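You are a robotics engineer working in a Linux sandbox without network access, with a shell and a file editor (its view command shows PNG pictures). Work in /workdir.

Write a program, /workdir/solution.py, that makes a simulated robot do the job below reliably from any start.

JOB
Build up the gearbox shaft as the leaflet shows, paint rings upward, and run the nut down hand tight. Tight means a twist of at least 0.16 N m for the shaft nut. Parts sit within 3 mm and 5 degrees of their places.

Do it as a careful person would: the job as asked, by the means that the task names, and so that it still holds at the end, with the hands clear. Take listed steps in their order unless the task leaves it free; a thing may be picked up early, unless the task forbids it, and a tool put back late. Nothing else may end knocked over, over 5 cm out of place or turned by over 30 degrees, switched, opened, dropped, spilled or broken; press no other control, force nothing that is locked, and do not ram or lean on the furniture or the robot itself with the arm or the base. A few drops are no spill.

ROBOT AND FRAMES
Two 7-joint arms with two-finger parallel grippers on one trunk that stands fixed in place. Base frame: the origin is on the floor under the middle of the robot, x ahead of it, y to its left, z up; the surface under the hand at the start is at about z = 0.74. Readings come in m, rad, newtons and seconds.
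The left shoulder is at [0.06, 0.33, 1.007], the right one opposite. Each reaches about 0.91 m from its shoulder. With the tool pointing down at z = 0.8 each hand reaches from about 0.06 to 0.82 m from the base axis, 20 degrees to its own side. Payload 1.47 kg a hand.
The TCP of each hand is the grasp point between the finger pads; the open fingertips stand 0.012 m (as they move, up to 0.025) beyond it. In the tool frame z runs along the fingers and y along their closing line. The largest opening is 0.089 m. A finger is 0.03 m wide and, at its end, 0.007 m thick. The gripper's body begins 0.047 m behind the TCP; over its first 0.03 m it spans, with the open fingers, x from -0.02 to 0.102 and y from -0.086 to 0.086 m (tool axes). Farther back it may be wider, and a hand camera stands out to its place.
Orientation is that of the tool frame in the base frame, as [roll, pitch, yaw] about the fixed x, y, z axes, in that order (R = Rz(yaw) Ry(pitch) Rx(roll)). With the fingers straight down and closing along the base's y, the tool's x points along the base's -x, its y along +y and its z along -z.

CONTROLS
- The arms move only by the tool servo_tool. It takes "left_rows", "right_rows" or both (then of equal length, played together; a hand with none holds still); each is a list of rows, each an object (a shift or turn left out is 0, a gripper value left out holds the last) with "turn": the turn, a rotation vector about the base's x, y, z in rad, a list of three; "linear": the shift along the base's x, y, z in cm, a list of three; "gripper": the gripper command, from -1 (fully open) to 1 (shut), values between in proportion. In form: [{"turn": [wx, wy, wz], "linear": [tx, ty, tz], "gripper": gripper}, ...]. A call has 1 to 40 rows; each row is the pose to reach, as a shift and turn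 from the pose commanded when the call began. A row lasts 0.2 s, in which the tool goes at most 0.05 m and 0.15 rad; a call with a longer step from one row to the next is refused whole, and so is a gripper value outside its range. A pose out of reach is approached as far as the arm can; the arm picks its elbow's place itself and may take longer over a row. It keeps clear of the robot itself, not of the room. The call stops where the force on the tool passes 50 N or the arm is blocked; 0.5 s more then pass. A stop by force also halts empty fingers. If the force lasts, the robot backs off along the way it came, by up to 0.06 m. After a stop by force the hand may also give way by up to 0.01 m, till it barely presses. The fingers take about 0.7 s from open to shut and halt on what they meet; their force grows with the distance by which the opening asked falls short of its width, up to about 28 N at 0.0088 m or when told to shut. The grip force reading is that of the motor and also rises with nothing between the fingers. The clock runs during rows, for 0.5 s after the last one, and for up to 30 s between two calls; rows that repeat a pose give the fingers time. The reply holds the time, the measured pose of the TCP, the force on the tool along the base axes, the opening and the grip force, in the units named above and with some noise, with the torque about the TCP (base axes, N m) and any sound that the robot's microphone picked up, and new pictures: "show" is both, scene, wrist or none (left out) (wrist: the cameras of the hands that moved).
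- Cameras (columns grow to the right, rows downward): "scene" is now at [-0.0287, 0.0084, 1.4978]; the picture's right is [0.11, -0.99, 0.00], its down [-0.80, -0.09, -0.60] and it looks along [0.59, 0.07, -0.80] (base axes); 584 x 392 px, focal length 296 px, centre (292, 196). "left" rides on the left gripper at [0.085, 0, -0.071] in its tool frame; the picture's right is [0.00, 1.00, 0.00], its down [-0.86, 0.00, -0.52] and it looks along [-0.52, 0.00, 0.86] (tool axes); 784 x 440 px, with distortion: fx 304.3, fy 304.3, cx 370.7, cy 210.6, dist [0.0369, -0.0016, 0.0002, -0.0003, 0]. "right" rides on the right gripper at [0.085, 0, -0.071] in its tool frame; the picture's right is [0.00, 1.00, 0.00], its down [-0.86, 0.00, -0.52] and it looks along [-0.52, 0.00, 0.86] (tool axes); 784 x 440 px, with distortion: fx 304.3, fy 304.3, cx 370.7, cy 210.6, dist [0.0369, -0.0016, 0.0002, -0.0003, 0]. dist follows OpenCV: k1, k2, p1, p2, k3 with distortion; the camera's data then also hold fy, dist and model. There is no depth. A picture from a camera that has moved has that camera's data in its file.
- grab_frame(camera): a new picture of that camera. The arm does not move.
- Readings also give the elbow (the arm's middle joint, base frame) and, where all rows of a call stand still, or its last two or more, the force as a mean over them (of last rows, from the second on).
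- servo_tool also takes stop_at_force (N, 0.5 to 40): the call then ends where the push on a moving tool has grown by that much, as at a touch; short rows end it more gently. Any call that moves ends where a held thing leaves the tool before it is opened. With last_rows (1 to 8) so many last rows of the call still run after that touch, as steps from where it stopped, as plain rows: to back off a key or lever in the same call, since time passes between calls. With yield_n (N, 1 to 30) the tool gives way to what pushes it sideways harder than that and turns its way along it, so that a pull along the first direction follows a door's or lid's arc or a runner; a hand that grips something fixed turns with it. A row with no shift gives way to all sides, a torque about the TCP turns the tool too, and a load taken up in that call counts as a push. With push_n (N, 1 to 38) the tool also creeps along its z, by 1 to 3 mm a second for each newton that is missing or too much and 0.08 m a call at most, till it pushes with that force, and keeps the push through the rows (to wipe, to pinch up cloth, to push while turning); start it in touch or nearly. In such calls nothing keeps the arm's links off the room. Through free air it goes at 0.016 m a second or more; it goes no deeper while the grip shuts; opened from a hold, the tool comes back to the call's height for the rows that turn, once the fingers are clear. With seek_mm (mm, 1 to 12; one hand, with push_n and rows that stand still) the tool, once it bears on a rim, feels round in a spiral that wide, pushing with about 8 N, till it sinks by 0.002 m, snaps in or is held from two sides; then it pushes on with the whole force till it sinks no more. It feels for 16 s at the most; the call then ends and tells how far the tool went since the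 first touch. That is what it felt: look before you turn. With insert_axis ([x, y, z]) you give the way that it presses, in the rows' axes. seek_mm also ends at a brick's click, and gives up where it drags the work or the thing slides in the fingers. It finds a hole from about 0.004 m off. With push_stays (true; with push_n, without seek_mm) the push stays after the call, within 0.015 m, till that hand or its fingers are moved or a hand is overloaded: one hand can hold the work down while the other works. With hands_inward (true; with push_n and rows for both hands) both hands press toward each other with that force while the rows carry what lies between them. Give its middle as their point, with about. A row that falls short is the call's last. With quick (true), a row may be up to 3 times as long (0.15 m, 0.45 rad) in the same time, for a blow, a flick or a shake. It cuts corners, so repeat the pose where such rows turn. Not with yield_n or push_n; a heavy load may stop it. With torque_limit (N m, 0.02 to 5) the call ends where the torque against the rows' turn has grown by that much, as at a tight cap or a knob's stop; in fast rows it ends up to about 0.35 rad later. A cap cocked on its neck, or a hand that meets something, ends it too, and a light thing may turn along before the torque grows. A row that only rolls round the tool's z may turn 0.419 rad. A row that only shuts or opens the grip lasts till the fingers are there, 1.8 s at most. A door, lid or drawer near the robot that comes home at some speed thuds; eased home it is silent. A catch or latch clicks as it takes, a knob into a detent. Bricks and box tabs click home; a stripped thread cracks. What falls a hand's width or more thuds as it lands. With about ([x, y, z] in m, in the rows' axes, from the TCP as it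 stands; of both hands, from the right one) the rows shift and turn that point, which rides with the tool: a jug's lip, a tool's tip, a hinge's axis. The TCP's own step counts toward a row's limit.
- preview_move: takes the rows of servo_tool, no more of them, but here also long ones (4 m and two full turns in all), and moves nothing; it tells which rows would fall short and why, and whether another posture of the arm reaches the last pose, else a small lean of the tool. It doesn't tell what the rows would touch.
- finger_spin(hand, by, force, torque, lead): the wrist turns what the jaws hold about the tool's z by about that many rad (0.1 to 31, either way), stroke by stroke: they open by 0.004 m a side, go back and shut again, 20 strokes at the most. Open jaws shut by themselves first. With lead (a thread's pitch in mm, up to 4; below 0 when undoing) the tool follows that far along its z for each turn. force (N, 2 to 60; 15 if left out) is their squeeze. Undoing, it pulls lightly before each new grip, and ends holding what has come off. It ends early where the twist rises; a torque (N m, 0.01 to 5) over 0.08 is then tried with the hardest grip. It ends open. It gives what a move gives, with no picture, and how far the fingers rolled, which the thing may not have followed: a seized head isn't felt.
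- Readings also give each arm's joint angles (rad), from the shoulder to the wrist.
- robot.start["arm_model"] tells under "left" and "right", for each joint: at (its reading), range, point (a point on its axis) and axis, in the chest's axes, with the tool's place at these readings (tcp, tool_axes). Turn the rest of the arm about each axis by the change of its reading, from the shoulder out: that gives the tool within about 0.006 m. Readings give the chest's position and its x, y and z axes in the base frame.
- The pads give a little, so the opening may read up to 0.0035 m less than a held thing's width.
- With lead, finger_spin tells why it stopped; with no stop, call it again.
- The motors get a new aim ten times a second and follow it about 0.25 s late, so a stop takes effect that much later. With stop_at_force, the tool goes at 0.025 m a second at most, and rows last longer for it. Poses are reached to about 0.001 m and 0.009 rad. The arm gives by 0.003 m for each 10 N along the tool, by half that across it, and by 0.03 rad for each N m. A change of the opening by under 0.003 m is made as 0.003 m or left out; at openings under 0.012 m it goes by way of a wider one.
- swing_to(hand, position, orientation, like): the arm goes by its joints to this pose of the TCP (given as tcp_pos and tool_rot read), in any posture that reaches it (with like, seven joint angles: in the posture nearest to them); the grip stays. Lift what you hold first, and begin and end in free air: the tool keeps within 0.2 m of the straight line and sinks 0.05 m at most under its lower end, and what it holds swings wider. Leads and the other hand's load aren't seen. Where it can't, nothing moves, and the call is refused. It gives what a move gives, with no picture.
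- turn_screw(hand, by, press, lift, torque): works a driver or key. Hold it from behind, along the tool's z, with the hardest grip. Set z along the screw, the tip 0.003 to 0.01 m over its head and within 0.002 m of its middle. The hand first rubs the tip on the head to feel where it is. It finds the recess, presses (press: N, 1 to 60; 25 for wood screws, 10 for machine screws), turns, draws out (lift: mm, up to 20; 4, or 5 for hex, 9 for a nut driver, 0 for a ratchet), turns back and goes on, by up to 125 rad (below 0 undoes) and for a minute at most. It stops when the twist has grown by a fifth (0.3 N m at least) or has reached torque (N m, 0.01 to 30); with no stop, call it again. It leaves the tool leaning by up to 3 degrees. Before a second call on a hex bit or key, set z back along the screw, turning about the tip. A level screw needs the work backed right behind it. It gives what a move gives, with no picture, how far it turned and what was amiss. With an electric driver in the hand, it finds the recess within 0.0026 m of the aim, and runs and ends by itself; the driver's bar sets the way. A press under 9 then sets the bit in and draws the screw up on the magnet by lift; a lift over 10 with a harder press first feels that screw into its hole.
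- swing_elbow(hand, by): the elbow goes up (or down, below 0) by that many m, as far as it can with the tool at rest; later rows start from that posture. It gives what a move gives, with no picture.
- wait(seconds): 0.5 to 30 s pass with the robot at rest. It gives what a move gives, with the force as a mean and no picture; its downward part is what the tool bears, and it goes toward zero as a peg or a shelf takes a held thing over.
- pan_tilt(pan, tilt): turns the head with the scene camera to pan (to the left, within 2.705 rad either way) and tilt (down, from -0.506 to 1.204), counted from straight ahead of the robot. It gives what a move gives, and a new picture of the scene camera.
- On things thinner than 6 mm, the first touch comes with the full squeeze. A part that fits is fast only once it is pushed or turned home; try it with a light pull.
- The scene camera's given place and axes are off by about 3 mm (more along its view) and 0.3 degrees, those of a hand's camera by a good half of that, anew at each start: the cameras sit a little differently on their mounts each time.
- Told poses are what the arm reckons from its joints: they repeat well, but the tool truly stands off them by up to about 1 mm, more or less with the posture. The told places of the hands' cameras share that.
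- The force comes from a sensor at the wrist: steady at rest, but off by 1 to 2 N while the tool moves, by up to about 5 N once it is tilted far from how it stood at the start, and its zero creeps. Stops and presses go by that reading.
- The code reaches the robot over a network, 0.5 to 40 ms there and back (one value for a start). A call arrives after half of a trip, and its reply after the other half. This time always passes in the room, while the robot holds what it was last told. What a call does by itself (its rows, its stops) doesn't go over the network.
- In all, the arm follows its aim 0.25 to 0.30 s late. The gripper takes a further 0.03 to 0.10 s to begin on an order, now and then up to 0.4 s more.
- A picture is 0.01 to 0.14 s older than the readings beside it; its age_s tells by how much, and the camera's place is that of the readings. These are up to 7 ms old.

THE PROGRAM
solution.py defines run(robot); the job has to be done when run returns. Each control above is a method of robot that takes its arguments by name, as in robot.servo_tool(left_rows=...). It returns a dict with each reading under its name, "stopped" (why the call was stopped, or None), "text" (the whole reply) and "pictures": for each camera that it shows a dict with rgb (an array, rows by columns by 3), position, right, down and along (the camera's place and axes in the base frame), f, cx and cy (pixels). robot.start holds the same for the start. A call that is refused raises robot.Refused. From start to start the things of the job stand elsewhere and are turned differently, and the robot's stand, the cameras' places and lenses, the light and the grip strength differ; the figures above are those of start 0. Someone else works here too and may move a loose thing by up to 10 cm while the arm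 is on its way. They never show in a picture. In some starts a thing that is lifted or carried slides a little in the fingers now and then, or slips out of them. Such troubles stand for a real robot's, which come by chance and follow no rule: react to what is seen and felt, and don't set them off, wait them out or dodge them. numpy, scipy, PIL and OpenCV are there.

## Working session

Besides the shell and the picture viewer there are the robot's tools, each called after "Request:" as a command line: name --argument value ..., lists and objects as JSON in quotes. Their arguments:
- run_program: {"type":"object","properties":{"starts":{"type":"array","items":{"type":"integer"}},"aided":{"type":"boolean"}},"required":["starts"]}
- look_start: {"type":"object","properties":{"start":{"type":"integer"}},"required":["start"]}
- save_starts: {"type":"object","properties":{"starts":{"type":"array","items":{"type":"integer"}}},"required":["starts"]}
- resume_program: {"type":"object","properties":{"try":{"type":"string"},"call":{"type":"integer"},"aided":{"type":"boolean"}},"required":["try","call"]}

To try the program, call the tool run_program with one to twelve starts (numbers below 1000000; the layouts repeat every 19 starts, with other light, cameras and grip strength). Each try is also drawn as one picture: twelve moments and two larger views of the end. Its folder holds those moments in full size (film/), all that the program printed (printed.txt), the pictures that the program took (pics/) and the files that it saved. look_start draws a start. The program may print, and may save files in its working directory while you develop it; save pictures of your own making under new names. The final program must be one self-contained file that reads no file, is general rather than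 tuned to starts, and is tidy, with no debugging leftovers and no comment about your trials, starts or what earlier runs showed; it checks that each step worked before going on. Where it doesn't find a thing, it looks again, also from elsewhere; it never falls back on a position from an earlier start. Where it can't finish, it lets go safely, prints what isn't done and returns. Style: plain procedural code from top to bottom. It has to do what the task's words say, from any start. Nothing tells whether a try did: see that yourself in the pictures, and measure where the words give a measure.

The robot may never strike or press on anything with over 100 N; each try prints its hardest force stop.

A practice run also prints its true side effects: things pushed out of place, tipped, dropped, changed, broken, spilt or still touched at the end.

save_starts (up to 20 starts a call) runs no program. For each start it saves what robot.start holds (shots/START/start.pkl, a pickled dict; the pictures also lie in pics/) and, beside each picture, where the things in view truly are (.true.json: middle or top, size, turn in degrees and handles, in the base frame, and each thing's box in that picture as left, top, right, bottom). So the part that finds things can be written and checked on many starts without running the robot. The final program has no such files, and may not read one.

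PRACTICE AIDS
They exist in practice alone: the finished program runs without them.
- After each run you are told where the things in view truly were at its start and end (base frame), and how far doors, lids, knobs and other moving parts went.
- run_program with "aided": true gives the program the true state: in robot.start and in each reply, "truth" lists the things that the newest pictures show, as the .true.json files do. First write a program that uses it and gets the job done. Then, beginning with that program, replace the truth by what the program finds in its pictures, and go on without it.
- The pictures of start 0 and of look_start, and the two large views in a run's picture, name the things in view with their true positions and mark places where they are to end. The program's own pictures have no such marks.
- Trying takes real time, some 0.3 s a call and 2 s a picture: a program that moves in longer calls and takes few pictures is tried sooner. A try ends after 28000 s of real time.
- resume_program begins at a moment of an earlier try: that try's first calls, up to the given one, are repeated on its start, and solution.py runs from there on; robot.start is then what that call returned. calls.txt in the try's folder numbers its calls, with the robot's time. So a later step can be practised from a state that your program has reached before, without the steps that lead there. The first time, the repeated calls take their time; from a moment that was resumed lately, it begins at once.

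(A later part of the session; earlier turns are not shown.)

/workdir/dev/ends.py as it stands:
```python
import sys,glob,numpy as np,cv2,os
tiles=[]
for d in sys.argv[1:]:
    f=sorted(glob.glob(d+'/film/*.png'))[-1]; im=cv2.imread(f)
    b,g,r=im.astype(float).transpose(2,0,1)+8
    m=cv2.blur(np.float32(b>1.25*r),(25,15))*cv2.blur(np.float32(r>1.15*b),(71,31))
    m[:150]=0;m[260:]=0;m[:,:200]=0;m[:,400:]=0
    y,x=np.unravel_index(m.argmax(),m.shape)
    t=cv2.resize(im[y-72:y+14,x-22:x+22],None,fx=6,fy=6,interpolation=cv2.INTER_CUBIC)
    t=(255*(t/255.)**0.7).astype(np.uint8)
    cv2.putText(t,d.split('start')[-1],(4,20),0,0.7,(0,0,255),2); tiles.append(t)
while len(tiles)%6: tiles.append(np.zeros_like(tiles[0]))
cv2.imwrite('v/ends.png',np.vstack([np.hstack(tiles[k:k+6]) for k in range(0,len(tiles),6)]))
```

Request:
run_program --starts '[140,141,142,143,144,145]'

```text
start 140: the program ran to its end; ended at 1361 s after 591 calls; force stops 0; side effects: none; picture: runs/044_start140/film.png
truly, at the start (base frame, m): thrust washer middle [0.468, 0.156, 0.754], turned -115.0 degrees; needle bearing middle [0.612, -0.419, 0.754], turned -25.0 degrees; red-ringed gear middle [0.565, 0.141, 0.754], turned 175.0 degrees; brass synchro ring middle [0.518, -0.417, 0.744], turned 44.0 degrees; synchro hub middle [0.704, 0.034, 0.746], turned 99.0 degrees; shift sleeve middle [0.697, -0.139, 0.752], turned 150.0 degrees; brass synchro ring middle [0.675, 0.345, 0.744], turned -96.0 degrees; needle bearing middle [0.68, 0.152, 0.754], turned -88.0 degrees; yellow-ringed gear middle [0.579, -0.307, 0.754], turned -59.0 degrees; thrust washer middle [0.48, -0.133, 0.754], turned -62.0 degrees; green-ringed gear middle [0.524, 0.276, 0.749],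 turned -15.0 degrees; spacer tube middle [0.393, -0.334, 0.748], turned 148.0 degrees; blue-ringed gear middle [0.603, -0.161, 0.749], turned 170.0 degrees; ball bearing middle [0.461, 0.058, 0.747], turned 97.0 degrees; white-ringed gear middle [0.42, -0.02, 0.749], turned 96.0 degrees; dark lock washer middle [0.433, -0.245, 0.754], turned -96.0 degrees
truly, at the end (base frame, m): red-ringed gear middle [0.585, 0.0, 0.804], turned -152.0 degrees; shift sleeve middle [0.585, 0.0, 0.822], turned 173.0 degrees; yellow-ringed gear middle [0.586, 0.001, 0.844], turned -15.0 degrees; green-ringed gear middle [0.585, 0.0, 0.871], turned -49.0 degrees; blue-ringed gear middle [0.585, 0.001, 0.906], turned -146.0 degrees; ball bearing middle [0.585, 0.0, 0.923], turned 83.0 degrees; white-ringed gear middle [0.585, 0.0, 0.939], turned 100.0 degrees; shaft nut middle [0.585, 0.0, 0.961], turned 58.0 degrees
the synchro hub slipped out of the fingers
the shaft is built up and its nut is tight

start 141: the program ran to its end; ended at 1325 s after 575 calls; force stops 0; side effects: none; picture: runs/044_start141/film.png
truly, at the start (base frame, m): thrust washer middle [0.53, 0.1, 0.754], turned -83.0 degrees; needle bearing middle [0.788, 0.046, 0.754], turned 76.0 degrees; red-ringed gear middle [0.575, 0.235, 0.754], turned -85.0 degrees; brass synchro ring middle [0.618, -0.477, 0.744], turned 80.0 degrees; synchro hub middle [0.769, -0.036, 0.746], turned 6.0 degrees; shift sleeve middle [0.506, -0.102, 0.752], turned -120.0 degrees; brass synchro ring middle [0.479, 0.322, 0.744], turned 113.0 degrees; needle bearing middle [0.648, 0.105, 0.754], turned -21.0 degrees; yellow-ringed gear middle [0.617, -0.305, 0.754], turned -28.0 degrees; thrust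 washer middle [0.599, -0.202, 0.754], turned -64.0 degrees; green-ringed gear middle [0.762, 0.128, 0.749], turned 60.0 degrees; spacer tube middle [0.502, -0.46, 0.748], turned 8.0 degrees; blue-ringed gear middle [0.724, -0.208, 0.749], turned -3.0 degrees; ball bearing middle [0.721, 0.254, 0.747], turned 71.0 degrees; white-ringed gear middle [0.455, 0.222, 0.749], turned -15.0 degrees; dark lock washer middle [0.464, -0.224, 0.754], turned -113.0 degrees
truly, at the end (base frame, m): red-ringed gear middle [0.635, -0.05, 0.804], turned -130.0 degrees; shift sleeve middle [0.636, -0.05, 0.822], turned -112.0 degrees; yellow-ringed gear middle [0.635, -0.05, 0.844], turned 10.0 degrees; green-ringed gear middle [0.635, -0.05, 0.871], turned 36.0 degrees; blue-ringed gear middle [0.635, -0.05, 0.906], turned 24.0 degrees; ball bearing middle [0.635, -0.05, 0.923], turned 37.0 degrees; white-ringed gear middle [0.635, -0.049, 0.939], turned -40.0 degrees; shaft nut middle [0.635, -0.05, 0.961], turned 116.0 degrees
the shaft is built up and its nut is tight

start 142: the program ran to its end; ended at 1250 s after 547 calls; force stops 0; side effects: none; picture: runs/044_start142/film.png
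truly, at the start (base frame, m): thrust washer middle [0.462, 0.25, 0.754], turned -96.0 degrees; needle bearing middle [0.712, 0.212, 0.754], turned -58.0 degrees; red-ringed gear middle [0.71, 0.374, 0.754], turned 104.0 degrees; brass synchro ring middle [0.418, -0.289, 0.744], turned 171.0 degrees; synchro hub middle [0.703, 0.051, 0.746], turned -34.0 degrees; shift sleeve middle [0.51, -0.315, 0.752], turned 10.0 degrees; brass synchro ring middle [0.602, 0.495, 0.744], turned 58.0 degrees; needle bearing middle [0.464, 0.051, 0.754], turned -10.0 degrees; yellow-ringed gear middle [0.703, -0.116, 0.754], turned 118.0 degrees; thrust washer middle [0.558, -0.075, 0.754], turned -60.0 degrees; green-ringed gear middle [0.526, 0.341, 0.749], turned -104.0 degrees; spacer tube middle [0.435, -0.116, 0.748], turned 16.0 degrees; blue-ringed gear middle [0.693, -0.255, 0.749], turned -106.0 degrees; ball bearing middle [0.599, 0.186, 0.747], turned -139.0 degrees; white-ringed gear middle [0.389, 0.158, 0.749], turned -15.0 degrees; dark lock washer middle [0.435, -0.208, 0.754], turned -92.0 degrees
truly, at the end (base frame, m): thrust washer middle [0.585, 0.05, 0.788], turned -114.0 degrees; red-ringed gear middle [0.585, 0.05, 0.804], turned 65.0 degrees; shift sleeve middle [0.585, 0.05, 0.822], turned 48.0 degrees; brass synchro ring middle [0.585, 0.05, 0.834], turned 18.0 degrees; yellow-ringed gear middle [0.585, 0.05, 0.844], turned 108.0 degrees; thrust washer middle [0.585, 0.05, 0.86], turned -43.0 degrees; green-ringed gear middle [0.585, 0.05, 0.871], turned -134.0 degrees; blue-ringed gear middle [0.586, 0.05, 0.906], turned -58.0 degrees; ball bearing middle [0.585, 0.05, 0.923], turned -148.0 degrees; white-ringed gear middle [0.585, 0.05, 0.939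], turned -24.0 degrees; shaft nut middle [0.585, 0.05, 0.961], turned 6.0 degrees
the shaft is built up and its nut is tight

start 143: the program ran to its end; ended at 1333 s after 584 calls; force stops 0; side effects: none; picture: runs/044_start143/film.png
truly, at the start (base frame, m): thrust washer middle [0.417, 0.26, 0.754], turned -88.0 degrees; needle bearing middle [0.695, 0.045, 0.754], turned -92.0 degrees; red-ringed gear middle [0.638, 0.483, 0.754], turned -20.0 degrees; brass synchro ring middle [0.57, -0.299, 0.744], turned -74.0 degrees; synchro hub middle [0.785, 0.436, 0.746], turned 110.0 degrees; shift sleeve middle [0.606, -0.188, 0.752], turned -161.0 degrees; brass synchro ring middle [0.535, 0.55, 0.744], turned 77.0 degrees; needle bearing middle [0.49, 0.418, 0.754], turned 90.0 degrees; yellow-ringed gear middle [0.706, -0.063, 0.754], turned -100.0 degrees; thrust washer middle [0.453, -0.04, 0.754], turned -87.0 degrees; green-ringed gear middle [0.709, 0.184, 0.749], turned 77.0 degrees; spacer tube middle [0.467, -0.285, 0.748], turned -60.0 degrees; blue-ringed gear middle [0.552, -0.052, 0.749], turned -172.0 degrees; ball bearing middle [0.502, 0.35, 0.747], turned -94.0 degrees; white-ringed gear middle [0.455, 0.142, 0.749], turned 58.0 degrees; dark lock washer middle [0.492, -0.146, 0.754], turned -82.0 degrees
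truly, at the end (base frame, m): thrust washer middle [0.585, 0.1, 0.86], turned -114.0 degrees; red-ringed gear middle [0.585, 0.1, 0.804], turned -65.0 degrees; shift sleeve middle [0.585, 0.1, 0.822], turned -50.0 degrees; brass synchro ring middle [0.585, 0.1, 0.834], turned 21.0 degrees; yellow-ringed gear middle [0.584, 0.1, 0.844], turned -60.0 degrees; green-ringed gear middle [0.585, 0.1, 0.871], turned 130.0 degrees; blue-ringed gear middle [0.585, 0.1, 0.906], turned 172.0 degrees; white-ringed gear middle [0.585, 0.1, 0.939], turned 52.0 degrees; shaft nut middle [0.585, 0.1, 0.961], turned -54.0 degrees
the blue gear may have moved
the shaft is built up and its nut is tight

start 144: the program ran to its end; ended at 1513 s after 670 calls; force stops 0; side effects: none; picture: runs/044_start144/film.png
truly, at the start (base frame, m): thrust washer middle [0.394, 0.169, 0.754], turned -88.0 degrees; needle bearing middle [0.685, -0.061, 0.754], turned -133.0 degrees; red-ringed gear middle [0.4, 0.412, 0.754], turned 52.0 degrees; brass synchro ring middle [0.343, -0.24, 0.744], turned 90.0 degrees; synchro hub middle [0.672, 0.053, 0.746], turned -95.0 degrees; shift sleeve middle [0.698, -0.399, 0.752], turned 155.0 degrees; brass synchro ring middle [0.556, 0.452, 0.744], turned 99.0 degrees; needle bearing middle [0.577, 0.356, 0.754], turned 159.0 degrees; yellow-ringed gear middle [0.471, -0.378, 0.754], turned -77.0 degrees; thrust washer middle [0.44, -0.17, 0.754], turned -109.0 degrees; green-ringed gear middle [0.567, 0.244, 0.749], turned -5.0 degrees; spacer tube middle [0.371, -0.408, 0.748], turned -159.0 degrees; blue-ringed gear middle [0.553, -0.201, 0.749], turned 168.0 degrees; ball bearing middle [0.468, 0.276, 0.747],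 turned 39.0 degrees; white-ringed gear middle [0.421, -0.053, 0.749], turned -180.0 degrees; dark lock washer middle [0.467, -0.255, 0.754], turned -78.0 degrees
truly, at the end (base frame, m): red-ringed gear middle [0.534, 0.0, 0.804], turned -4.0 degrees; brass synchro ring middle [0.535, 0.0, 0.834], turned 126.0 degrees; shift sleeve middle [0.535, 0.001, 0.822], turned -149.0 degrees; yellow-ringed gear middle [0.535, 0.001, 0.844], turned -20.0 degrees; green-ringed gear middle [0.535, 0.0, 0.871], turned -41.0 degrees; spacer tube middle [0.535, 0.0, 0.889], turned -103.0 degrees; blue-ringed gear middle [0.535, 0.0, 0.906], turned 116.0 degrees; ball bearing middle [0.535, 0.0, 0.923], turned 4.0 degrees; white-ringed gear middle [0.535, 0.001, 0.939], turned -174.0 degrees; shaft nut middle [0.535, 0.0, 0.961], turned -55.0 degrees
the blue gear slipped out of the fingers
the shaft nut slipped out of the fingers
the shaft nut had to be laid down anew
the shaft is built up and its nut is tight

start 145: the program ran to its end; ended at 1280 s after 575 calls; force stops 0; side effects: none; picture: runs/044_start145/film.png
truly, at the start (base frame, m): thrust washer middle [0.501, 0.065, 0.754], turned -59.0 degrees; needle bearing middle [0.554, -0.433, 0.754], turned 164.0 degrees; red-ringed gear middle [0.54, 0.177, 0.754], turned 164.0 degrees; brass synchro ring middle [0.473, -0.438, 0.744], turned 31.0 degrees; synchro hub middle [0.726, -0.111, 0.746], turned 90.0 degrees; shift sleeve middle [0.533, -0.593, 0.752], turned 149.0 degrees; brass synchro ring middle [0.403, 0.211, 0.744], turned 172.0 degrees; needle bearing middle [0.462, -0.15, 0.754], turned 79.0 degrees; yellow-ringed gear middle [0.672, -0.395, 0.754], turned 3.0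 degrees; thrust washer middle [0.516, -0.274, 0.754], turned -76.0 degrees; green-ringed gear middle [0.701, 0.089, 0.749], turned -40.0 degrees; spacer tube middle [0.439, -0.226, 0.748], turned 13.0 degrees; blue-ringed gear middle [0.613, -0.268, 0.749], turned 59.0 degrees; ball bearing middle [0.602, 0.306, 0.747], turned -169.0 degrees; white-ringed gear middle [0.717, 0.209, 0.749], turned 172.0 degrees; dark lock washer middle [0.425, -0.309, 0.754], turned -101.0 degrees
truly, at the end (base frame, m): red-ringed gear middle [0.584, -0.1, 0.804], turned 123.0 degrees; brass synchro ring middle [0.585, -0.1, 0.834], turned 68.0 degrees; shift sleeve middle [0.585, -0.1, 0.822], turned -167.0 degrees; yellow-ringed gear middle [0.586, -0.101, 0.844], turned 28.0 degrees; green-ringed gear middle [0.585, -0.1, 0.871], turned -71.0 degrees; blue-ringed gear middle [0.585, -0.1, 0.906], turned 84.0 degrees; ball bearing middle [0.585, -0.1, 0.923], turned 141.0 degrees; white-ringed gear middle [0.585, -0.1, 0.939], turned 130.0 degrees; shaft nut middle [0.585, -0.1, 0.961], turned -6.0 degrees
the ball bearing may have moved
the shaft is built up and its nut is tight
```

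```bash
cd /workdir && rm -rf dev/src_bak4 && cp -r src dev/src_bak4 && python3 dev/ends.py runs/044_*; grep finger_spin runs/044_start140/calls.txt | cut -c1-200
```

```text
580 1241.4 s finger_spin
581 1302.0 s finger_spin
582 1334.8 s finger_spin
583 1346.1 s finger_spin
```

View /workdir/v/ends.png

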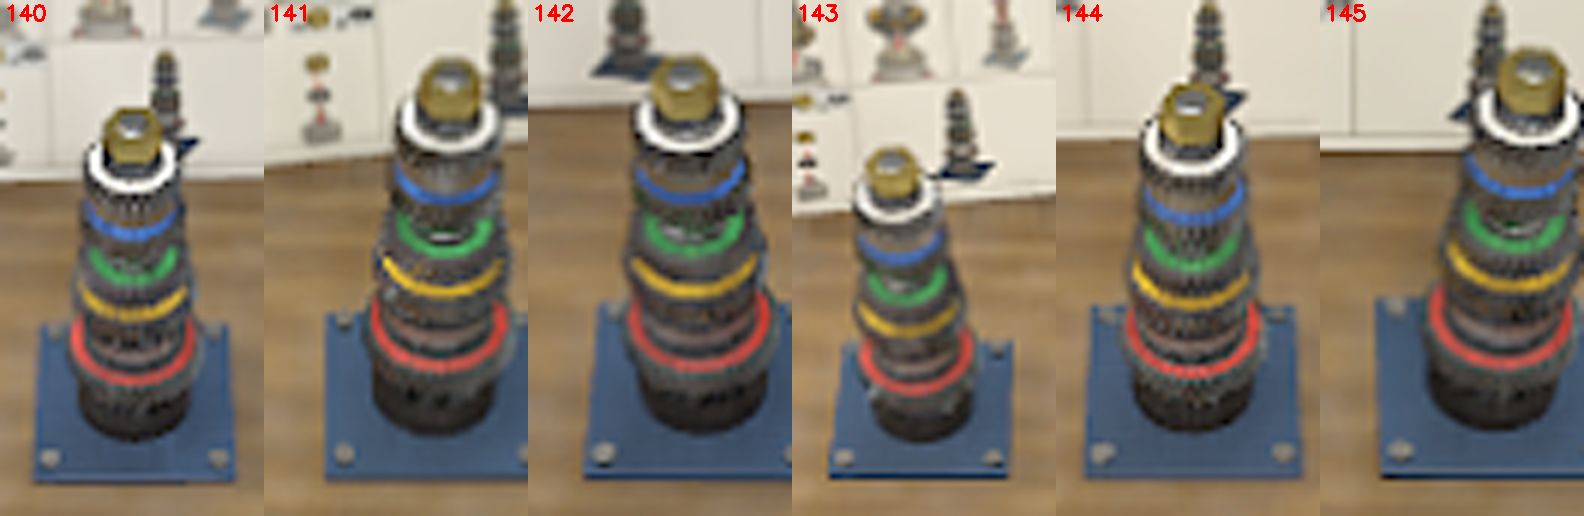

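Request:
run_program --starts '[146,147,148,149,150,151,152]'

```text
start 146: the program ran to its end; ended at 1335 s after 607 calls; force stops 0; side effects: none; picture: runs/045_start146/film.png
truly, at the start (base frame, m): thrust washer middle [0.483, 0.24, 0.754], turned -116.0 degrees; needle bearing middle [0.65, 0.133, 0.754], turned -85.0 degrees; red-ringed gear middle [0.479, 0.372, 0.754], turned -105.0 degrees; brass synchro ring middle [0.608, -0.21, 0.744], turned 175.0 degrees; synchro hub middle [0.587, -0.08, 0.746], turned 151.0 degrees; shift sleeve middle [0.35, 0.038, 0.752], turned 89.0 degrees; brass synchro ring middle [0.367, 0.38, 0.744], turned 7.0 degrees; needle bearing middle [0.42, 0.023, 0.754], turned -74.0 degrees; yellow-ringed gear middle [0.456, -0.273, 0.754], turned -24.0 degrees; thrust washer middle [0.388, -0.063, 0.754], turned -59.0 degrees; green-ringed gear middle [0.593, 0.269, 0.749], turned 154.0 degrees; spacer tube middle [0.414, 0.093, 0.748], turned -94.0 degrees; blue-ringed gear middle [0.704, -0.231, 0.749], turned -61.0 degrees; ball bearing middle [0.702, 0.426, 0.747], turned 153.0 degrees; white-ringed gear middle [0.34, 0.28, 0.749], turned 44.0 degrees; dark lock washer middle [0.445, -0.161, 0.754], turned -86.0 degrees
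truly, at the end (base frame, m): red-ringed gear middle [0.535, 0.1, 0.804], turned -162.0 degrees; shift sleeve middle [0.535, 0.1, 0.822], turned 102.0 degrees; yellow-ringed gear middle [0.535, 0.099, 0.844], turned 19.0 degrees; green-ringed gear middle [0.535, 0.1, 0.871], turned 117.0 degrees; blue-ringed gear middle [0.535, 0.1, 0.906], turned -17.0 degrees; ball bearing middle [0.535, 0.1, 0.923], turned 106.0 degrees; white-ringed gear middle [0.535, 0.1, 0.939], turned 7.0 degrees; dark lock washer middle [0.535, 0.1, 0.951], turned -52.0 degrees; shaft nut middle [0.535, 0.1, 0.961], turned 4.0 degrees
the fingers missed the synchro ring
the shaft is built up and its nut is tight

start 147: the program ran to its end; ended at 1227 s after 543 calls; force stops 0; side effects: none; picture: runs/045_start147/film.png
truly, at the start (base frame, m): thrust washer middle [0.369, -0.02, 0.754], turned -83.0 degrees; needle bearing middle [0.348, -0.371, 0.754], turned 113.0 degrees; red-ringed gear middle [0.541, 0.118, 0.754], turned 4.0 degrees; brass synchro ring middle [0.449, -0.482, 0.744], turned -78.0 degrees; synchro hub middle [0.401, -0.108, 0.746], turned 23.0 degrees; shift sleeve middle [0.655, -0.42, 0.752], turned 168.0 degrees; brass synchro ring middle [0.424, 0.089, 0.744], turned 171.0 degrees; needle bearing middle [0.327, -0.102, 0.754], turned 77.0 degrees; yellow-ringed gear middle [0.516, -0.283, 0.754], turned 10.0 degrees; thrust washer middle [0.371, -0.214, 0.754], turned -89.0 degrees; green-ringed gear middle [0.683, 0.13, 0.749], turned 67.0 degrees; spacer tube middle [0.381, -0.446, 0.748], turned -27.0 degrees; blue-ringed gear middle [0.668, -0.061, 0.749], turned 163.0 degrees; ball bearing middle [0.73, 0.234, 0.747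], turned 70.0 degrees; white-ringed gear middle [0.349, 0.23, 0.749], turned -164.0 degrees; dark lock washer middle [0.504, -0.384, 0.754], turned -113.0 degrees
truly, at the end (base frame, m): red-ringed gear middle [0.535, -0.1, 0.804], turned -59.0 degrees; shift sleeve middle [0.535, -0.1, 0.822], turned -135.0 degrees; yellow-ringed gear middle [0.534, -0.1, 0.844], turned 57.0 degrees; green-ringed gear middle [0.535, -0.1, 0.871], turned 33.0 degrees; blue-ringed gear middle [0.535, -0.1, 0.906], turned -131.0 degrees; white-ringed gear middle [0.535, -0.1, 0.939], turned 162.0 degrees; shaft nut middle [0.535, -0.1, 0.961], turned -4.0 degrees; washer rest middle [0.504, -0.384, 0.748], turned -113.0 degrees
the shaft is built up and its nut is tight

start 148: the program ran to its end; ended at 1267 s after 567 calls; force stops 0; side effects: none; picture: runs/045_start148/film.png
truly, at the start (base frame, m): thrust washer middle [0.361, 0.151, 0.754], turned -89.0 degrees; needle bearing middle [0.588, -0.099, 0.754], turned -99.0 degrees; red-ringed gear middle [0.522, 0.474, 0.754], turned -14.0 degrees; brass synchro ring middle [0.369, -0.385, 0.744], turned 54.0 degrees; synchro hub middle [0.345, 0.234, 0.746], turned -66.0 degrees; shift sleeve middle [0.324, -0.057, 0.752], turned 165.0 degrees; brass synchro ring middle [0.412, 0.495, 0.744], turned 30.0 degrees; needle bearing middle [0.517, 0.191, 0.754], turned -59.0 degrees; yellow-ringed gear middle [0.461, -0.249, 0.754], turned -81.0 degrees; thrust washer middle [0.303, -0.152, 0.754], turned -76.0 degrees; green-ringed gear middle [0.544, 0.328, 0.749], turned -132.0 degrees; spacer tube middle [0.559, -0.158, 0.748], turned 66.0 degrees; blue-ringed gear middle [0.616,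 -0.008, 0.749], turned 160.0 degrees; ball bearing middle [0.357, 0.347, 0.747], turned -117.0 degrees; white-ringed gear middle [0.336, 0.067, 0.749], turned -137.0 degrees; dark lock washer middle [0.37, -0.291, 0.754], turned -75.0 degrees
truly, at the end (base frame, m): red-ringed gear middle [0.484, 0.0, 0.804], turned -83.0 degrees; shift sleeve middle [0.485, 0.0, 0.822], turned 164.0 degrees; yellow-ringed gear middle [0.485, 0.0, 0.844], turned -41.0 degrees; green-ringed gear middle [0.485, 0.0, 0.871], turned 179.0 degrees; blue-ringed gear middle [0.485, 0.0, 0.906], turned -171.0 degrees; ball bearing middle [0.485, 0.001, 0.923], turned -176.0 degrees; white-ringed gear middle [0.485, 0.0, 0.939], turned -146.0 degrees; dark lock washer middle [0.485, 0.0, 0.951], turned 14.0 degrees; shaft nut middle [0.485, 0.0, 0.961], turned 112.0 degrees
the shaft is built up and its nut is tight

start 149: the program ran to its end; ended at 1373 s after 617 calls; force stops 0; side effects: none; picture: runs/045_start149/film.png
truly, at the start (base frame, m): thrust washer middle [0.38, 0.279, 0.754], turned -95.0 degrees; needle bearing middle [0.342, -0.089, 0.754], turned 159.0 degrees; red-ringed gear middle [0.51, 0.434, 0.754], turned -90.0 degrees; brass synchro ring middle [0.399, -0.286, 0.744], turned 13.0 degrees; synchro hub middle [0.579, 0.27, 0.746], turned -178.0 degrees; shift sleeve middle [0.575, -0.236, 0.752], turned -180.0 degrees; brass synchro ring middle [0.643, 0.366, 0.744], turned 42.0 degrees; needle bearing middle [0.471, 0.244, 0.754], turned -172.0 degrees; yellow-ringed gear middle [0.702, -0.146, 0.754], turned 95.0 degrees; thrust washer middle [0.388, 0.005, 0.754], turned -93.0 degrees; green-ringed gear middle [0.652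, 0.493, 0.749], turned -66.0 degrees; spacer tube middle [0.423, 0.111, 0.748], turned 149.0 degrees; blue-ringed gear middle [0.5, -0.132, 0.749], turned -81.0 degrees; ball bearing middle [0.408, 0.201, 0.747], turned 0.0 degrees; white-ringed gear middle [0.397, 0.474, 0.749], turned 85.0 degrees; dark lock washer middle [0.475, -0.037, 0.754], turned -79.0 degrees
truly, at the end (base frame, m): red-ringed gear middle [0.535, 0.15, 0.804], turned -131.0 degrees; shift sleeve middle [0.536, 0.15, 0.822], turned -147.0 degrees; yellow-ringed gear middle [0.535, 0.149, 0.844], turned 128.0 degrees; green-ringed gear middle [0.535, 0.15, 0.871], turned -118.0 degrees; blue-ringed gear middle [0.535, 0.15, 0.906], turned -48.0 degrees; ball bearing middle [0.535, 0.15, 0.923], turned -11.0 degrees; white-ringed gear middle [0.535, 0.15, 0.939], turned 29.0 degrees; dark lock washer middle [0.535, 0.15, 0.951], turned -59.0 degrees; shaft nut middle [0.535, 0.15, 0.961], turned 129.0 degrees
the fingers missed the synchro hub
the fingers missed the synchro hub
the synchro hub slipped out of the fingers
the shaft is built up and its nut is tight

start 150: the program ran to its end; ended at 1276 s after 563 calls; force stops 0; side effects: none; picture: runs/045_start150/film.png
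truly, at the start (base frame, m): thrust washer middle [0.565, 0.087, 0.754], turned -90.0 degrees; needle bearing middle [0.592, -0.318, 0.754], turned 157.0 degrees; red-ringed gear middle [0.765, 0.304, 0.754], turned 113.0 degrees; brass synchro ring middle [0.661, -0.508, 0.744], turned -7.0 degrees; synchro hub middle [0.661, 0.088, 0.746], turned 98.0 degrees; shift sleeve middle [0.493, -0.422, 0.752], turned -161.0 degrees; brass synchro ring middle [0.531, 0.409, 0.744], turned 165.0 degrees; needle bearing middle [0.485, -0.021, 0.754], turned -155.0 degrees; yellow-ringed gear middle [0.715, -0.147, 0.754], turned 107.0 degrees; thrust washer middle [0.571, -0.215, 0.754], turned -59.0 degrees; green-ringed gear middle [0.598, 0.272, 0.749], turned 86.0 degrees; spacer tube middle [0.665, -0.339, 0.748], turned 47.0 degrees; blue-ringed gear middle [0.513, -0.545, 0.749], turned -87.0 degrees; ball bearing middle [0.859, 0.205, 0.747], turned 103.0 degrees; white-ringed gear middle [0.49, 0.285, 0.749], turned 17.0 degrees; dark lock washer middle [0.522, -0.333, 0.754], turned -101.0 degrees
truly, at the end (base frame, m): red-ringed gear middle [0.635, -0.05, 0.804], turned 69.0 degrees; shift sleeve middle [0.636, -0.05, 0.822], turned -113.0 degrees; yellow-ringed gear middle [0.635, -0.05, 0.844], turned 66.0 degrees; green-ringed gear middle [0.635, -0.05, 0.871], turned 52.0 degrees; blue-ringed gear middle [0.635, -0.05, 0.906], turned -20.0 degrees; ball bearing middle [0.635, -0.05, 0.923], turned 68.0 degrees; white-ringed gear middle [0.635, -0.05, 0.939], turned -18.0 degrees; dark lock washer middle [0.635, -0.05, 0.951], turned -64.0 degrees; shaft nut middle [0.635, -0.05, 0.961], turned 176.0 degrees
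the shaft is built up and its nut is tight

start 151: the program ran to its end; ended at 1504 s after 649 calls; force stops 0; side effects: none; picture: runs/045_start151/film.png
truly, at the start (base frame, m): thrust washer middle [0.477, 0.179, 0.754], turned -113.0 degrees; needle bearing middle [0.731, -0.106, 0.754], turned -175.0 degrees; red-ringed gear middle [0.702, 0.347, 0.754], turned 97.0 degrees; brass synchro ring middle [0.601, -0.449, 0.744], turned -139.0 degrees; synchro hub middle [0.737, 0.086, 0.746], turned 16.0 degrees; shift sleeve middle [0.699, -0.21, 0.752], turned -174.0 degrees; brass synchro ring middle [0.456, 0.392, 0.744], turned 22.0 degrees; needle bearing middle [0.432, -0.063, 0.754], turned -176.0 degrees; yellow-ringed gear middle [0.722, -0.332, 0.754], turned 160.0 degrees; thrust washer middle [0.492, -0.137, 0.754], turned -81.0 degrees; green-ringed gear middle [0.72, 0.201, 0.749], turned 153.0 degrees; spacer tube middle [0.529, -0.262, 0.748], turned -26.0 degrees; blue-ringed gear middle [0.423, 0.064, 0.749], turned 119.0 degrees; ball bearing middle [0.38, 0.237, 0.747], turned 89.0 degrees; white-ringed gear middle [0.519, 0.306, 0.749], turned -20.0 degrees; dark lock washer middle [0.447, -0.238, 0.754], turned -124.0 degrees
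truly, at the end (base frame, m): red-ringed gear middle [0.585, -0.001, 0.804], turned 53.0 degrees; brass synchro ring middle [0.585, 0.0, 0.834], turned -86.0 degrees; shift sleeve middle [0.585, 0.001, 0.822], turned -141.0 degrees; yellow-ringed gear middle [0.585, 0.0, 0.844], turned -161.0 degrees; green-ringed gear middle [0.585, 0.0, 0.871], turned 119.0 degrees; blue-ringed gear middle [0.585, -0.001, 0.906], turned 115.0 degrees; ball bearing middle [0.585, 0.0, 0.923], turned 71.0 degrees; white-ringed gear middle [0.585, 0.0, 0.939], turned -64.0 degrees; shaft nut middle [0.585, 0.0, 0.961], turned 118.0 degrees
the synchro ring slipped out of the fingers
the synchro ring slipped out of the fingers
the synchro ring slipped out of the fingers
the yellow gear slipped out of the fingers
the shaft is built up and its nut is tight

start 152: the program ran to its end; ended at 1222 s after 545 calls; force stops 0; side effects: none; picture: runs/045_start152/film.png
truly, at the start (base frame, m): thrust washer middle [0.395, 0.165, 0.754], turned -109.0 degrees; needle bearing middle [0.613, 0.185, 0.754], turned 88.0 degrees; red-ringed gear middle [0.446, 0.458, 0.754], turned -111.0 degrees; brass synchro ring middle [0.55, -0.237, 0.744], turned -159.0 degrees; synchro hub middle [0.671, 0.082, 0.746], turned -112.0 degrees; shift sleeve middle [0.648, -0.059, 0.752], turned 21.0 degrees; brass synchro ring middle [0.369, 0.312, 0.744], turned -5.0 degrees; needle bearing middle [0.339, 0.474, 0.754], turned 13.0 degrees; yellow-ringed gear middle [0.748, -0.279, 0.754], turned -67.0 degrees; thrust washer middle [0.356, -0.089, 0.754], turned -84.0 degrees; green-ringed gear middle [0.608, 0.265, 0.749], turned -108.0 degrees; spacer tube middle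 [0.497, -0.346, 0.748], turned -123.0 degrees; blue-ringed gear middle [0.54, -0.139, 0.749], turned -92.0 degrees; ball bearing middle [0.5, 0.254, 0.747], turned -162.0 degrees; white-ringed gear middle [0.569, 0.47, 0.749], turned 53.0 degrees; dark lock washer middle [0.37, -0.185, 0.754], turned -95.0 degrees
truly, at the end (base frame, m): red-ringed gear middle [0.535, 0.05, 0.804], turned -153.0 degrees; shift sleeve middle [0.536, 0.05, 0.822], turned 32.0 degrees; brass synchro ring middle [0.535, 0.05, 0.834], turned -46.0 degrees; yellow-ringed gear middle [0.535, 0.05, 0.844], turned -37.0 degrees; green-ringed gear middle [0.536, 0.05, 0.871], turned -150.0 degrees; blue-ringed gear middle [0.535, 0.05, 0.906], turned -62.0 degrees; ball bearing middle [0.535, 0.05, 0.923], turned 126.0 degrees; white-ringed gear middle [0.535, 0.05, 0.939], turned -9.0 degrees; shaft nut middle [0.535, 0.05, 0.961], turned 119.0 degrees
the shaft is built up and its nut is tight
```

```bash
cd /workdir && sed -i 's/%6/%7/; s/k+6/k+7/; s/len(tiles),6/len(tiles),7/' dev/ends.py && python3 dev/ends.py runs/045_*
```

```text
(no output)
```

View /workdir/v/ends.png

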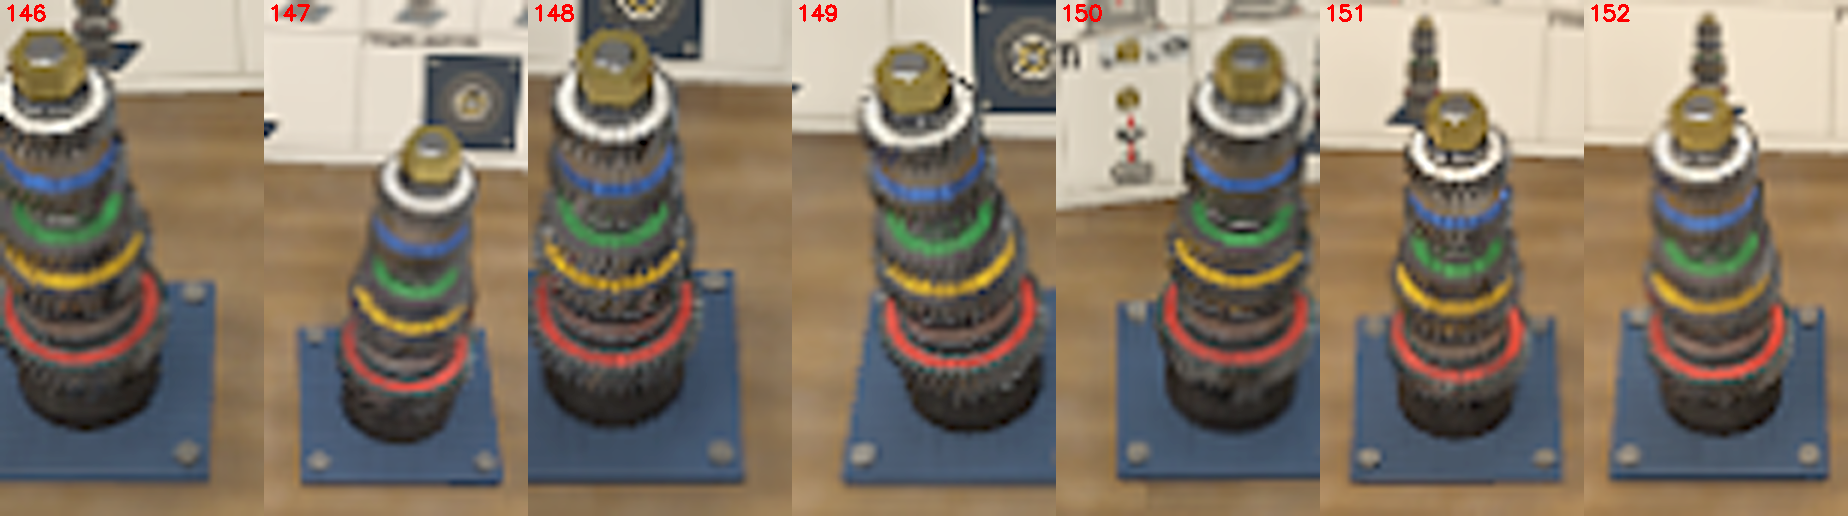

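Request:
run_program --starts '[153,154,155,156,157,158]'

```text
start 153: the program ran to its end; ended at 1278 s after 563 calls; force stops 0; side effects: none; picture: runs/046_start153/film.png
truly, at the start (base frame, m): thrust washer middle [0.544, 0.202, 0.754], turned -76.0 degrees; needle bearing middle [0.746, -0.11, 0.754], turned 91.0 degrees; red-ringed gear middle [0.578, 0.303, 0.754], turned -12.0 degrees; brass synchro ring middle [0.494, -0.321, 0.744], turned -88.0 degrees; synchro hub middle [0.44, 0.371, 0.746], turned 141.0 degrees; shift sleeve middle [0.613, -0.197, 0.752], turned -70.0 degrees; brass synchro ring middle [0.688, 0.23, 0.744], turned -137.0 degrees; needle bearing middle [0.533, 0.414, 0.754], turned -18.0 degrees; yellow-ringed gear middle [0.602, -0.313, 0.754], turned -80.0 degrees; thrust washer middle [0.473, -0.11, 0.754], turned -58.0 degrees; green-ringed gear middle [0.725, 0.053, 0.749], turned 105.0 degrees; spacer tube middle [0.447, -0.394, 0.748], turned -65.0 degrees; blue-ringed gear middle [0.609, -0.098, 0.749], turned -39.0 degrees; ball bearing middle [0.724, 0.354, 0.747], turned 95.0 degrees; white-ringed gear middle [0.6, 0.449, 0.749], turned -92.0 degrees; dark lock washer middle [0.409, -0.205, 0.754], turned -77.0 degrees
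truly, at the end (base frame, m): red-ringed gear middle [0.584, 0.05, 0.804], turned -51.0 degrees; shift sleeve middle [0.585, 0.05, 0.822], turned -53.0 degrees; yellow-ringed gear middle [0.585, 0.05, 0.844], turned -34.0 degrees; green-ringed gear middle [0.585, 0.05, 0.871], turned 144.0 degrees; blue-ringed gear middle [0.585, 0.05, 0.906], turned -11.0 degrees; ball bearing middle [0.585, 0.051, 0.923], turned 55.0 degrees; white-ringed gear middle [0.585, 0.05, 0.939], turned -141.0 degrees; shaft nut middle [0.585, 0.05, 0.961], turned 62.0 degrees
the shaft is built up and its nut is tight

start 154: the program ran to its end; ended at 1292 s after 567 calls; force stops 0; side effects: none; picture: runs/046_start154/film.png
truly, at the start (base frame, m): thrust washer middle [0.458, 0.122, 0.754], turned -71.0 degrees; needle bearing middle [0.647, 0.149, 0.754], turned -66.0 degrees; red-ringed gear middle [0.745, 0.148, 0.754], turned 92.0 degrees; brass synchro ring middle [0.569, -0.429, 0.744], turned -167.0 degrees; synchro hub middle [0.49, 0.005, 0.746], turned -73.0 degrees; shift sleeve middle [0.659, -0.369, 0.752], turned -8.0 degrees; brass synchro ring middle [0.621, 0.448, 0.744], turned -119.0 degrees; needle bearing middle [0.738, 0.049, 0.754], turned -156.0 degrees; yellow-ringed gear middle [0.693, -0.245, 0.754], turned 143.0 degrees; thrust washer middle [0.487, -0.127, 0.754], turned -85.0 degrees; green-ringed gear middle [0.683, 0.303, 0.749], turned 150.0 degrees; spacer tube middle [0.492, -0.333, 0.748], turned 50.0 degrees; blue-ringed gear middle [0.703, -0.117, 0.749], turned 33.0 degrees; ball bearing middle [0.528, 0.409, 0.747], turned -144.0 degrees; white-ringed gear middle [0.564, 0.281, 0.749], turned -177.0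 degrees; dark lock washer middle [0.578, -0.244, 0.754], turned -111.0 degrees
truly, at the end (base frame, m): red-ringed gear middle [0.634, -0.001, 0.804], turned 71.0 degrees; shift sleeve middle [0.635, 0.0, 0.822], turned 23.0 degrees; yellow-ringed gear middle [0.635, 0.001, 0.844], turned 174.0 degrees; green-ringed gear middle [0.635, 0.0, 0.871], turned 108.0 degrees; blue-ringed gear middle [0.635, 0.0, 0.906], turned 12.0 degrees; ball bearing middle [0.635, 0.0, 0.923], turned 164.0 degrees; white-ringed gear middle [0.635, 0.0, 0.939], turned 141.0 degrees; dark lock washer middle [0.634, 0.0, 0.951], turned -79.0 degrees; shaft nut middle [0.635, 0.0, 0.961], turned -120.0 degrees
something is in the way at the white gear
the shaft is built up and its nut is tight

start 155: the program ran to its end; ended at 1340 s after 589 calls; force stops 0; side effects: none; picture: runs/046_start155/film.png
truly, at the start (base frame, m): thrust washer middle [0.464, 0.147, 0.754], turned -96.0 degrees; needle bearing middle [0.377, -0.095, 0.754], turned 175.0 degrees; red-ringed gear middle [0.742, 0.383, 0.754], turned -30.0 degrees; brass synchro ring middle [0.609, -0.114, 0.744], turned -21.0 degrees; synchro hub middle [0.649, 0.27, 0.746], turned -173.0 degrees; shift sleeve middle [0.717, -0.183, 0.752], turned -36.0 degrees; brass synchro ring middle [0.568, 0.114, 0.744], turned 111.0 degrees; needle bearing middle [0.668, 0.118, 0.754], turned -171.0 degrees; yellow-ringed gear middle [0.685, -0.287, 0.754], turned 8.0 degrees; thrust washer middle [0.45, -0.124, 0.754], turned -73.0 degrees; green-ringed gear middle [0.458, 0.23, 0.749], turned -178.0 degrees; spacer tube middle [0.475, -0.334, 0.748], turned 147.0 degrees; blue-ringed gear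 middle [0.565, -0.235, 0.749], turned -114.0 degrees; ball bearing middle [0.555, 0.433, 0.747], turned -143.0 degrees; white-ringed gear middle [0.42, -0.018, 0.749], turned -62.0 degrees; dark lock washer middle [0.458, -0.212, 0.754], turned -78.0 degrees
truly, at the end (base frame, m): red-ringed gear middle [0.585, 0.0, 0.804], turned -114.0 degrees; shift sleeve middle [0.585, 0.001, 0.822], turned -22.0 degrees; yellow-ringed gear middle [0.585, 0.0, 0.844], turned 72.0 degrees; green-ringed gear middle [0.585, 0.0, 0.871], turned 148.0 degrees; blue-ringed gear middle [0.585, 0.0, 0.906], turned -41.0 degrees; ball bearing middle [0.585, 0.0, 0.923], turned 163.0 degrees; white-ringed gear middle [0.585, 0.0, 0.94], turned -58.0 degrees; shaft nut middle [0.585, 0.0, 0.961], turned 118.0 degrees
the fingers missed the spacer tube
the shaft is built up and its nut is tight

start 156: the program ran to its end; ended at 1298 s after 575 calls; force stops 0; side effects: none; picture: runs/046_start156/film.png
truly, at the start (base frame, m): thrust washer middle [0.373, 0.224, 0.754], turned -51.0 degrees; needle bearing middle [0.639, -0.088, 0.754], turned 65.0 degrees; red-ringed gear middle [0.531, 0.194, 0.754], turned -62.0 degrees; brass synchro ring middle [0.404, -0.392, 0.744], turned 51.0 degrees; synchro hub middle [0.611, 0.076, 0.746], turned 52.0 degrees; shift sleeve middle [0.557, -0.274, 0.752], turned 23.0 degrees; brass synchro ring middle [0.305, 0.324, 0.744], turned -72.0 degrees; needle bearing middle [0.702, 0.199, 0.754], turned 93.0 degrees; yellow-ringed gear middle [0.545, -0.143, 0.754], turned -20.0 degrees; thrust washer middle [0.398, -0.12, 0.754], turned -70.0 degrees; green-ringed gear middle [0.73, 0.365, 0.749], turned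 -150.0 degrees; spacer tube middle [0.312, -0.078, 0.748], turned -61.0 degrees; blue-ringed gear middle [0.337, 0.033, 0.749], turned -5.0 degrees; ball bearing middle [0.502, 0.392, 0.747], turned -36.0 degrees; white-ringed gear middle [0.383, 0.478, 0.749], turned -120.0 degrees; dark lock washer middle [0.435, -0.275, 0.754], turned -67.0 degrees
truly, at the end (base frame, m): red-ringed gear middle [0.486, 0.05, 0.804], turned -87.0 degrees; shift sleeve middle [0.485, 0.05, 0.822], turned 66.0 degrees; yellow-ringed gear middle [0.485, 0.05, 0.844], turned 25.0 degrees; green-ringed gear middle [0.485, 0.05, 0.871], turned 164.0 degrees; blue-ringed gear middle [0.485, 0.05, 0.906], turned 0.0 degrees; ball bearing middle [0.485, 0.05, 0.923], turned -149.0 degrees; white-ringed gear middle [0.485, 0.05, 0.939], turned 175.0 degrees; dark lock washer middle [0.485, 0.05, 0.951], turned -24.0 degrees; shaft nut middle [0.485, 0.05, 0.961], turned 57.0 degrees
the ball bearing slipped out of the fingers
the shaft is built up and its nut is tight

start 157: the program ran to its end; ended at 1381 s after 628 calls; force stops 0; side effects: none; picture: runs/046_start157/film.png
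truly, at the start (base frame, m): thrust washer middle [0.49, 0.036, 0.754], turned -83.0 degrees; needle bearing middle [0.531, -0.128, 0.754], turned 31.0 degrees; red-ringed gear middle [0.719, 0.115, 0.754], turned -178.0 degrees; brass synchro ring middle [0.552, -0.495, 0.744], turned 105.0 degrees; synchro hub middle [0.604, 0.209, 0.746], turned 9.0 degrees; shift sleeve middle [0.66, -0.463, 0.752], turned 9.0 degrees; brass synchro ring middle [0.512, 0.17, 0.744], turned -43.0 degrees; needle bearing middle [0.791, -0.061, 0.754], turned -156.0 degrees; yellow-ringed gear middle [0.687, -0.223, 0.754], turned 108.0 degrees; thrust washer middle [0.578, -0.252, 0.754], turned -93.0 degrees; green-ringed gear middle [0.631, 0.409, 0.749], turned 46.0 degrees; spacer tube middle [0.465, -0.272, 0.748], turned 167.0 degrees; blue-ringed gear middle [0.759, 0.028, 0.749], turned -88.0 degrees; ball bearing middle [0.481, 0.337, 0.747], turned 131.0 degrees; white-ringed gear middle [0.532, -0.054, 0.749], turned 74.0 degrees; dark lock washer middle [0.583, -0.33, 0.754], turned -83.0 degrees
truly, at the end (base frame, m): red-ringed gear middle [0.635, -0.1, 0.804], turned 164.0 degrees; shift sleeve middle [0.636, -0.1, 0.822], turned 39.0 degrees; yellow-ringed gear middle [0.635, -0.1, 0.844], turned 53.0 degrees; green-ringed gear middle [0.635, -0.1, 0.871], turned -12.0 degrees; blue-ringed gear middle [0.635, -0.1, 0.906], turned -106.0 degrees; ball bearing middle [0.635, -0.1, 0.923], turned 83.0 degrees; white-ringed gear middle [0.635, -0.1, 0.939], turned 76.0 degrees; shaft nut middle [0.635, -0.1, 0.961], turned 52.0 degrees
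the shift sleeve slipped out of the fingers
the spacer tube slipped out of the fingers
the spacer tube had to be laid down anew
the shaft is built up and its nut is tight

start 158: the program ran to its end; ended at 1299 s after 572 calls; force stops 0; side effects: none; picture: runs/046_start158/film.png
truly, at the start (base frame, m): thrust washer middle [0.461, 0.073, 0.754], turned -77.0 degrees; needle bearing middle [0.684, -0.384, 0.754], turned -73.0 degrees; red-ringed gear middle [0.53, 0.185, 0.754], turned 0.0 degrees; brass synchro ring middle [0.512, -0.398, 0.744], turned -52.0 degrees; synchro hub middle [0.707, 0.008, 0.746], turned -105.0 degrees; shift sleeve middle [0.805, -0.367, 0.752], turned -35.0 degrees; brass synchro ring middle [0.453, 0.298, 0.744], turned 156.0 degrees; needle bearing middle [0.453, -0.021, 0.754], turned 79.0 degrees; yellow-ringed gear middle [0.692, -0.23, 0.754], turned -118.0 degrees; thrust washer middle [0.485, -0.187, 0.754], turned -76.0 degrees; green-ringed gear middle [0.788, 0.25, 0.749], turned 73.0 degrees; spacer tube middle [0.411, -0.189, 0.748], turned 148.0 degrees; blue-ringed gear middle [0.679, 0.107, 0.749], turned 64.0 degrees; ball bearing middle [0.586, 0.362, 0.747], turned 83.0 degrees; white-ringed gear middle [0.43, 0.187, 0.749], turned 122.0 degrees; dark lock washer middle [0.444, -0.284, 0.754], turned -80.0 degrees
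truly, at the end (base frame, m): red-ringed gear middle [0.585, -0.051, 0.804], turned -8.0 degrees; brass synchro ring middle [0.585, -0.05, 0.834], turned -20.0 degrees; shift sleeve middle [0.585, -0.049, 0.822], turned -6.0 degrees; yellow-ringed gear middle [0.585, -0.05, 0.844], turned -157.0 degrees; green-ringed gear middle [0.585, -0.05, 0.871], turned 45.0 degrees; blue-ringed gear middle [0.585, -0.05, 0.906], turned 37.0 degrees; ball bearing middle [0.585, -0.05, 0.923], turned 37.0 degrees; white-ringed gear middle [0.585, -0.05, 0.94], turned 95.0 degrees; shaft nut middle [0.585, -0.05, 0.961], turned -62.0 degrees
something is in the way at the red gear
the fingers missed the red gear
the shaft is built up and its nut is tight
```

```bash
cd /workdir && python3 dev/ends.py runs/046_* && cmp solution.py runs/044_start140/solution.py && python3 dev/lint.py; grep -n -E '\b(open|log|spy|state)\(|truth|pickle|import ' solution.py; grep -n '#' solution.py | cut -c1-140
```

```text
unused globals set() long []
2:from contextlib import suppress
3:from itertools import product
4:from types import SimpleNamespace
6:import cv2
7:import numpy as np
8:from scipy import ndimage
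9:from scipy.optimize import least_squares
10:from scipy.spatial.transform import Rotation
468:    red, green, blue = np.log(np.float32(gains) ** headroom * tones ** 2 + 8).transpose(2, 0, 1)
667:    light, wood = np.log(view.tones[..., 1] ** 2 + 8), view.colours["wood"] + 0.001
44:# Each search for a missing part: the camera's distance, the hand's first twist, and the least match worth a look.
47:# Ranges of redness, yellowness and lightness, as colour_maps() measures them.
147:# The leaflet's order: each part, the height at which its close fit begins, and that of its seat, in mm.
154:# ---------------------------------------------------------------- arm geometry
155:# A pose is (x, y, z, yaw, lean): the TCP, the way the hand faces, and how far
156:# the fingers lean forward from straight down.
331:# ---------------------------------------------------------------- moving
457:# ---------------------------------------------------------------- seeing
726:# ---------------------------------------------------------------- finding things
1019:# ---------------------------------------------------------------- gripping
1259:# ---------------------------------------------------------------- fitting
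1531:# ---------------------------------------------------------------- the job
```

View /workdir/v/ends.png

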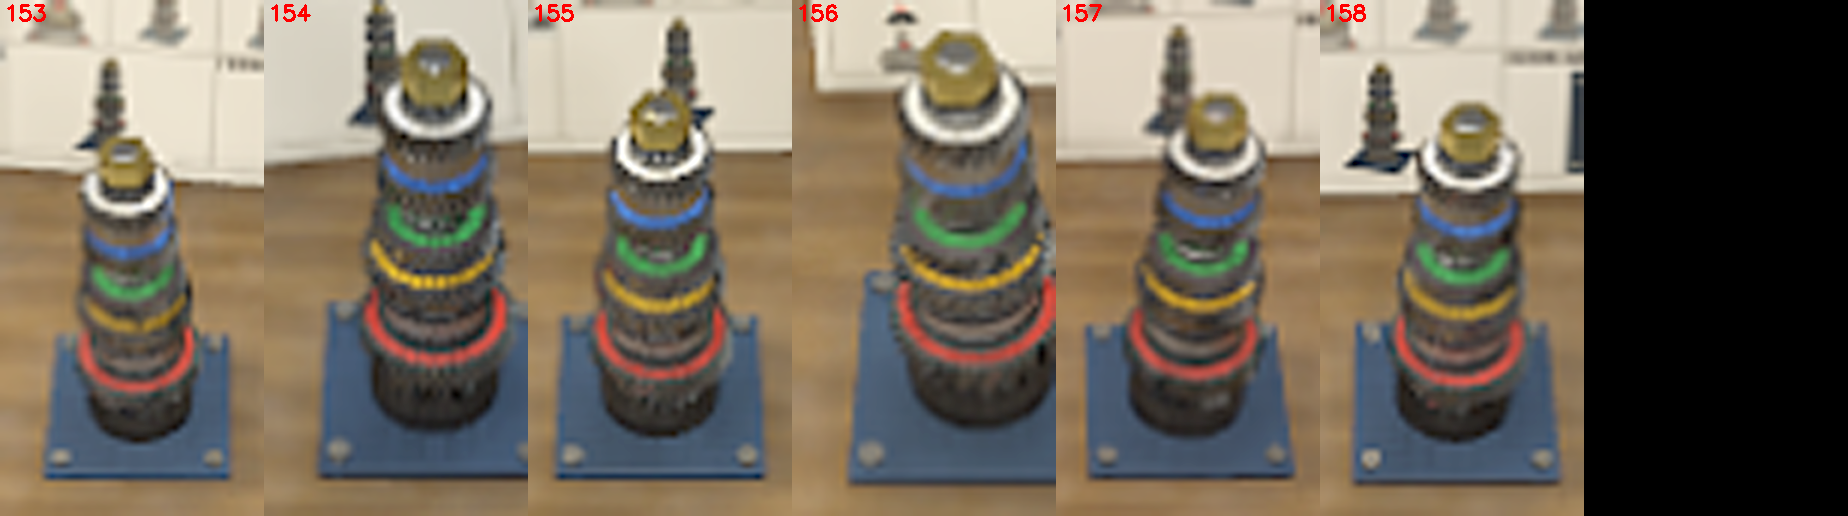

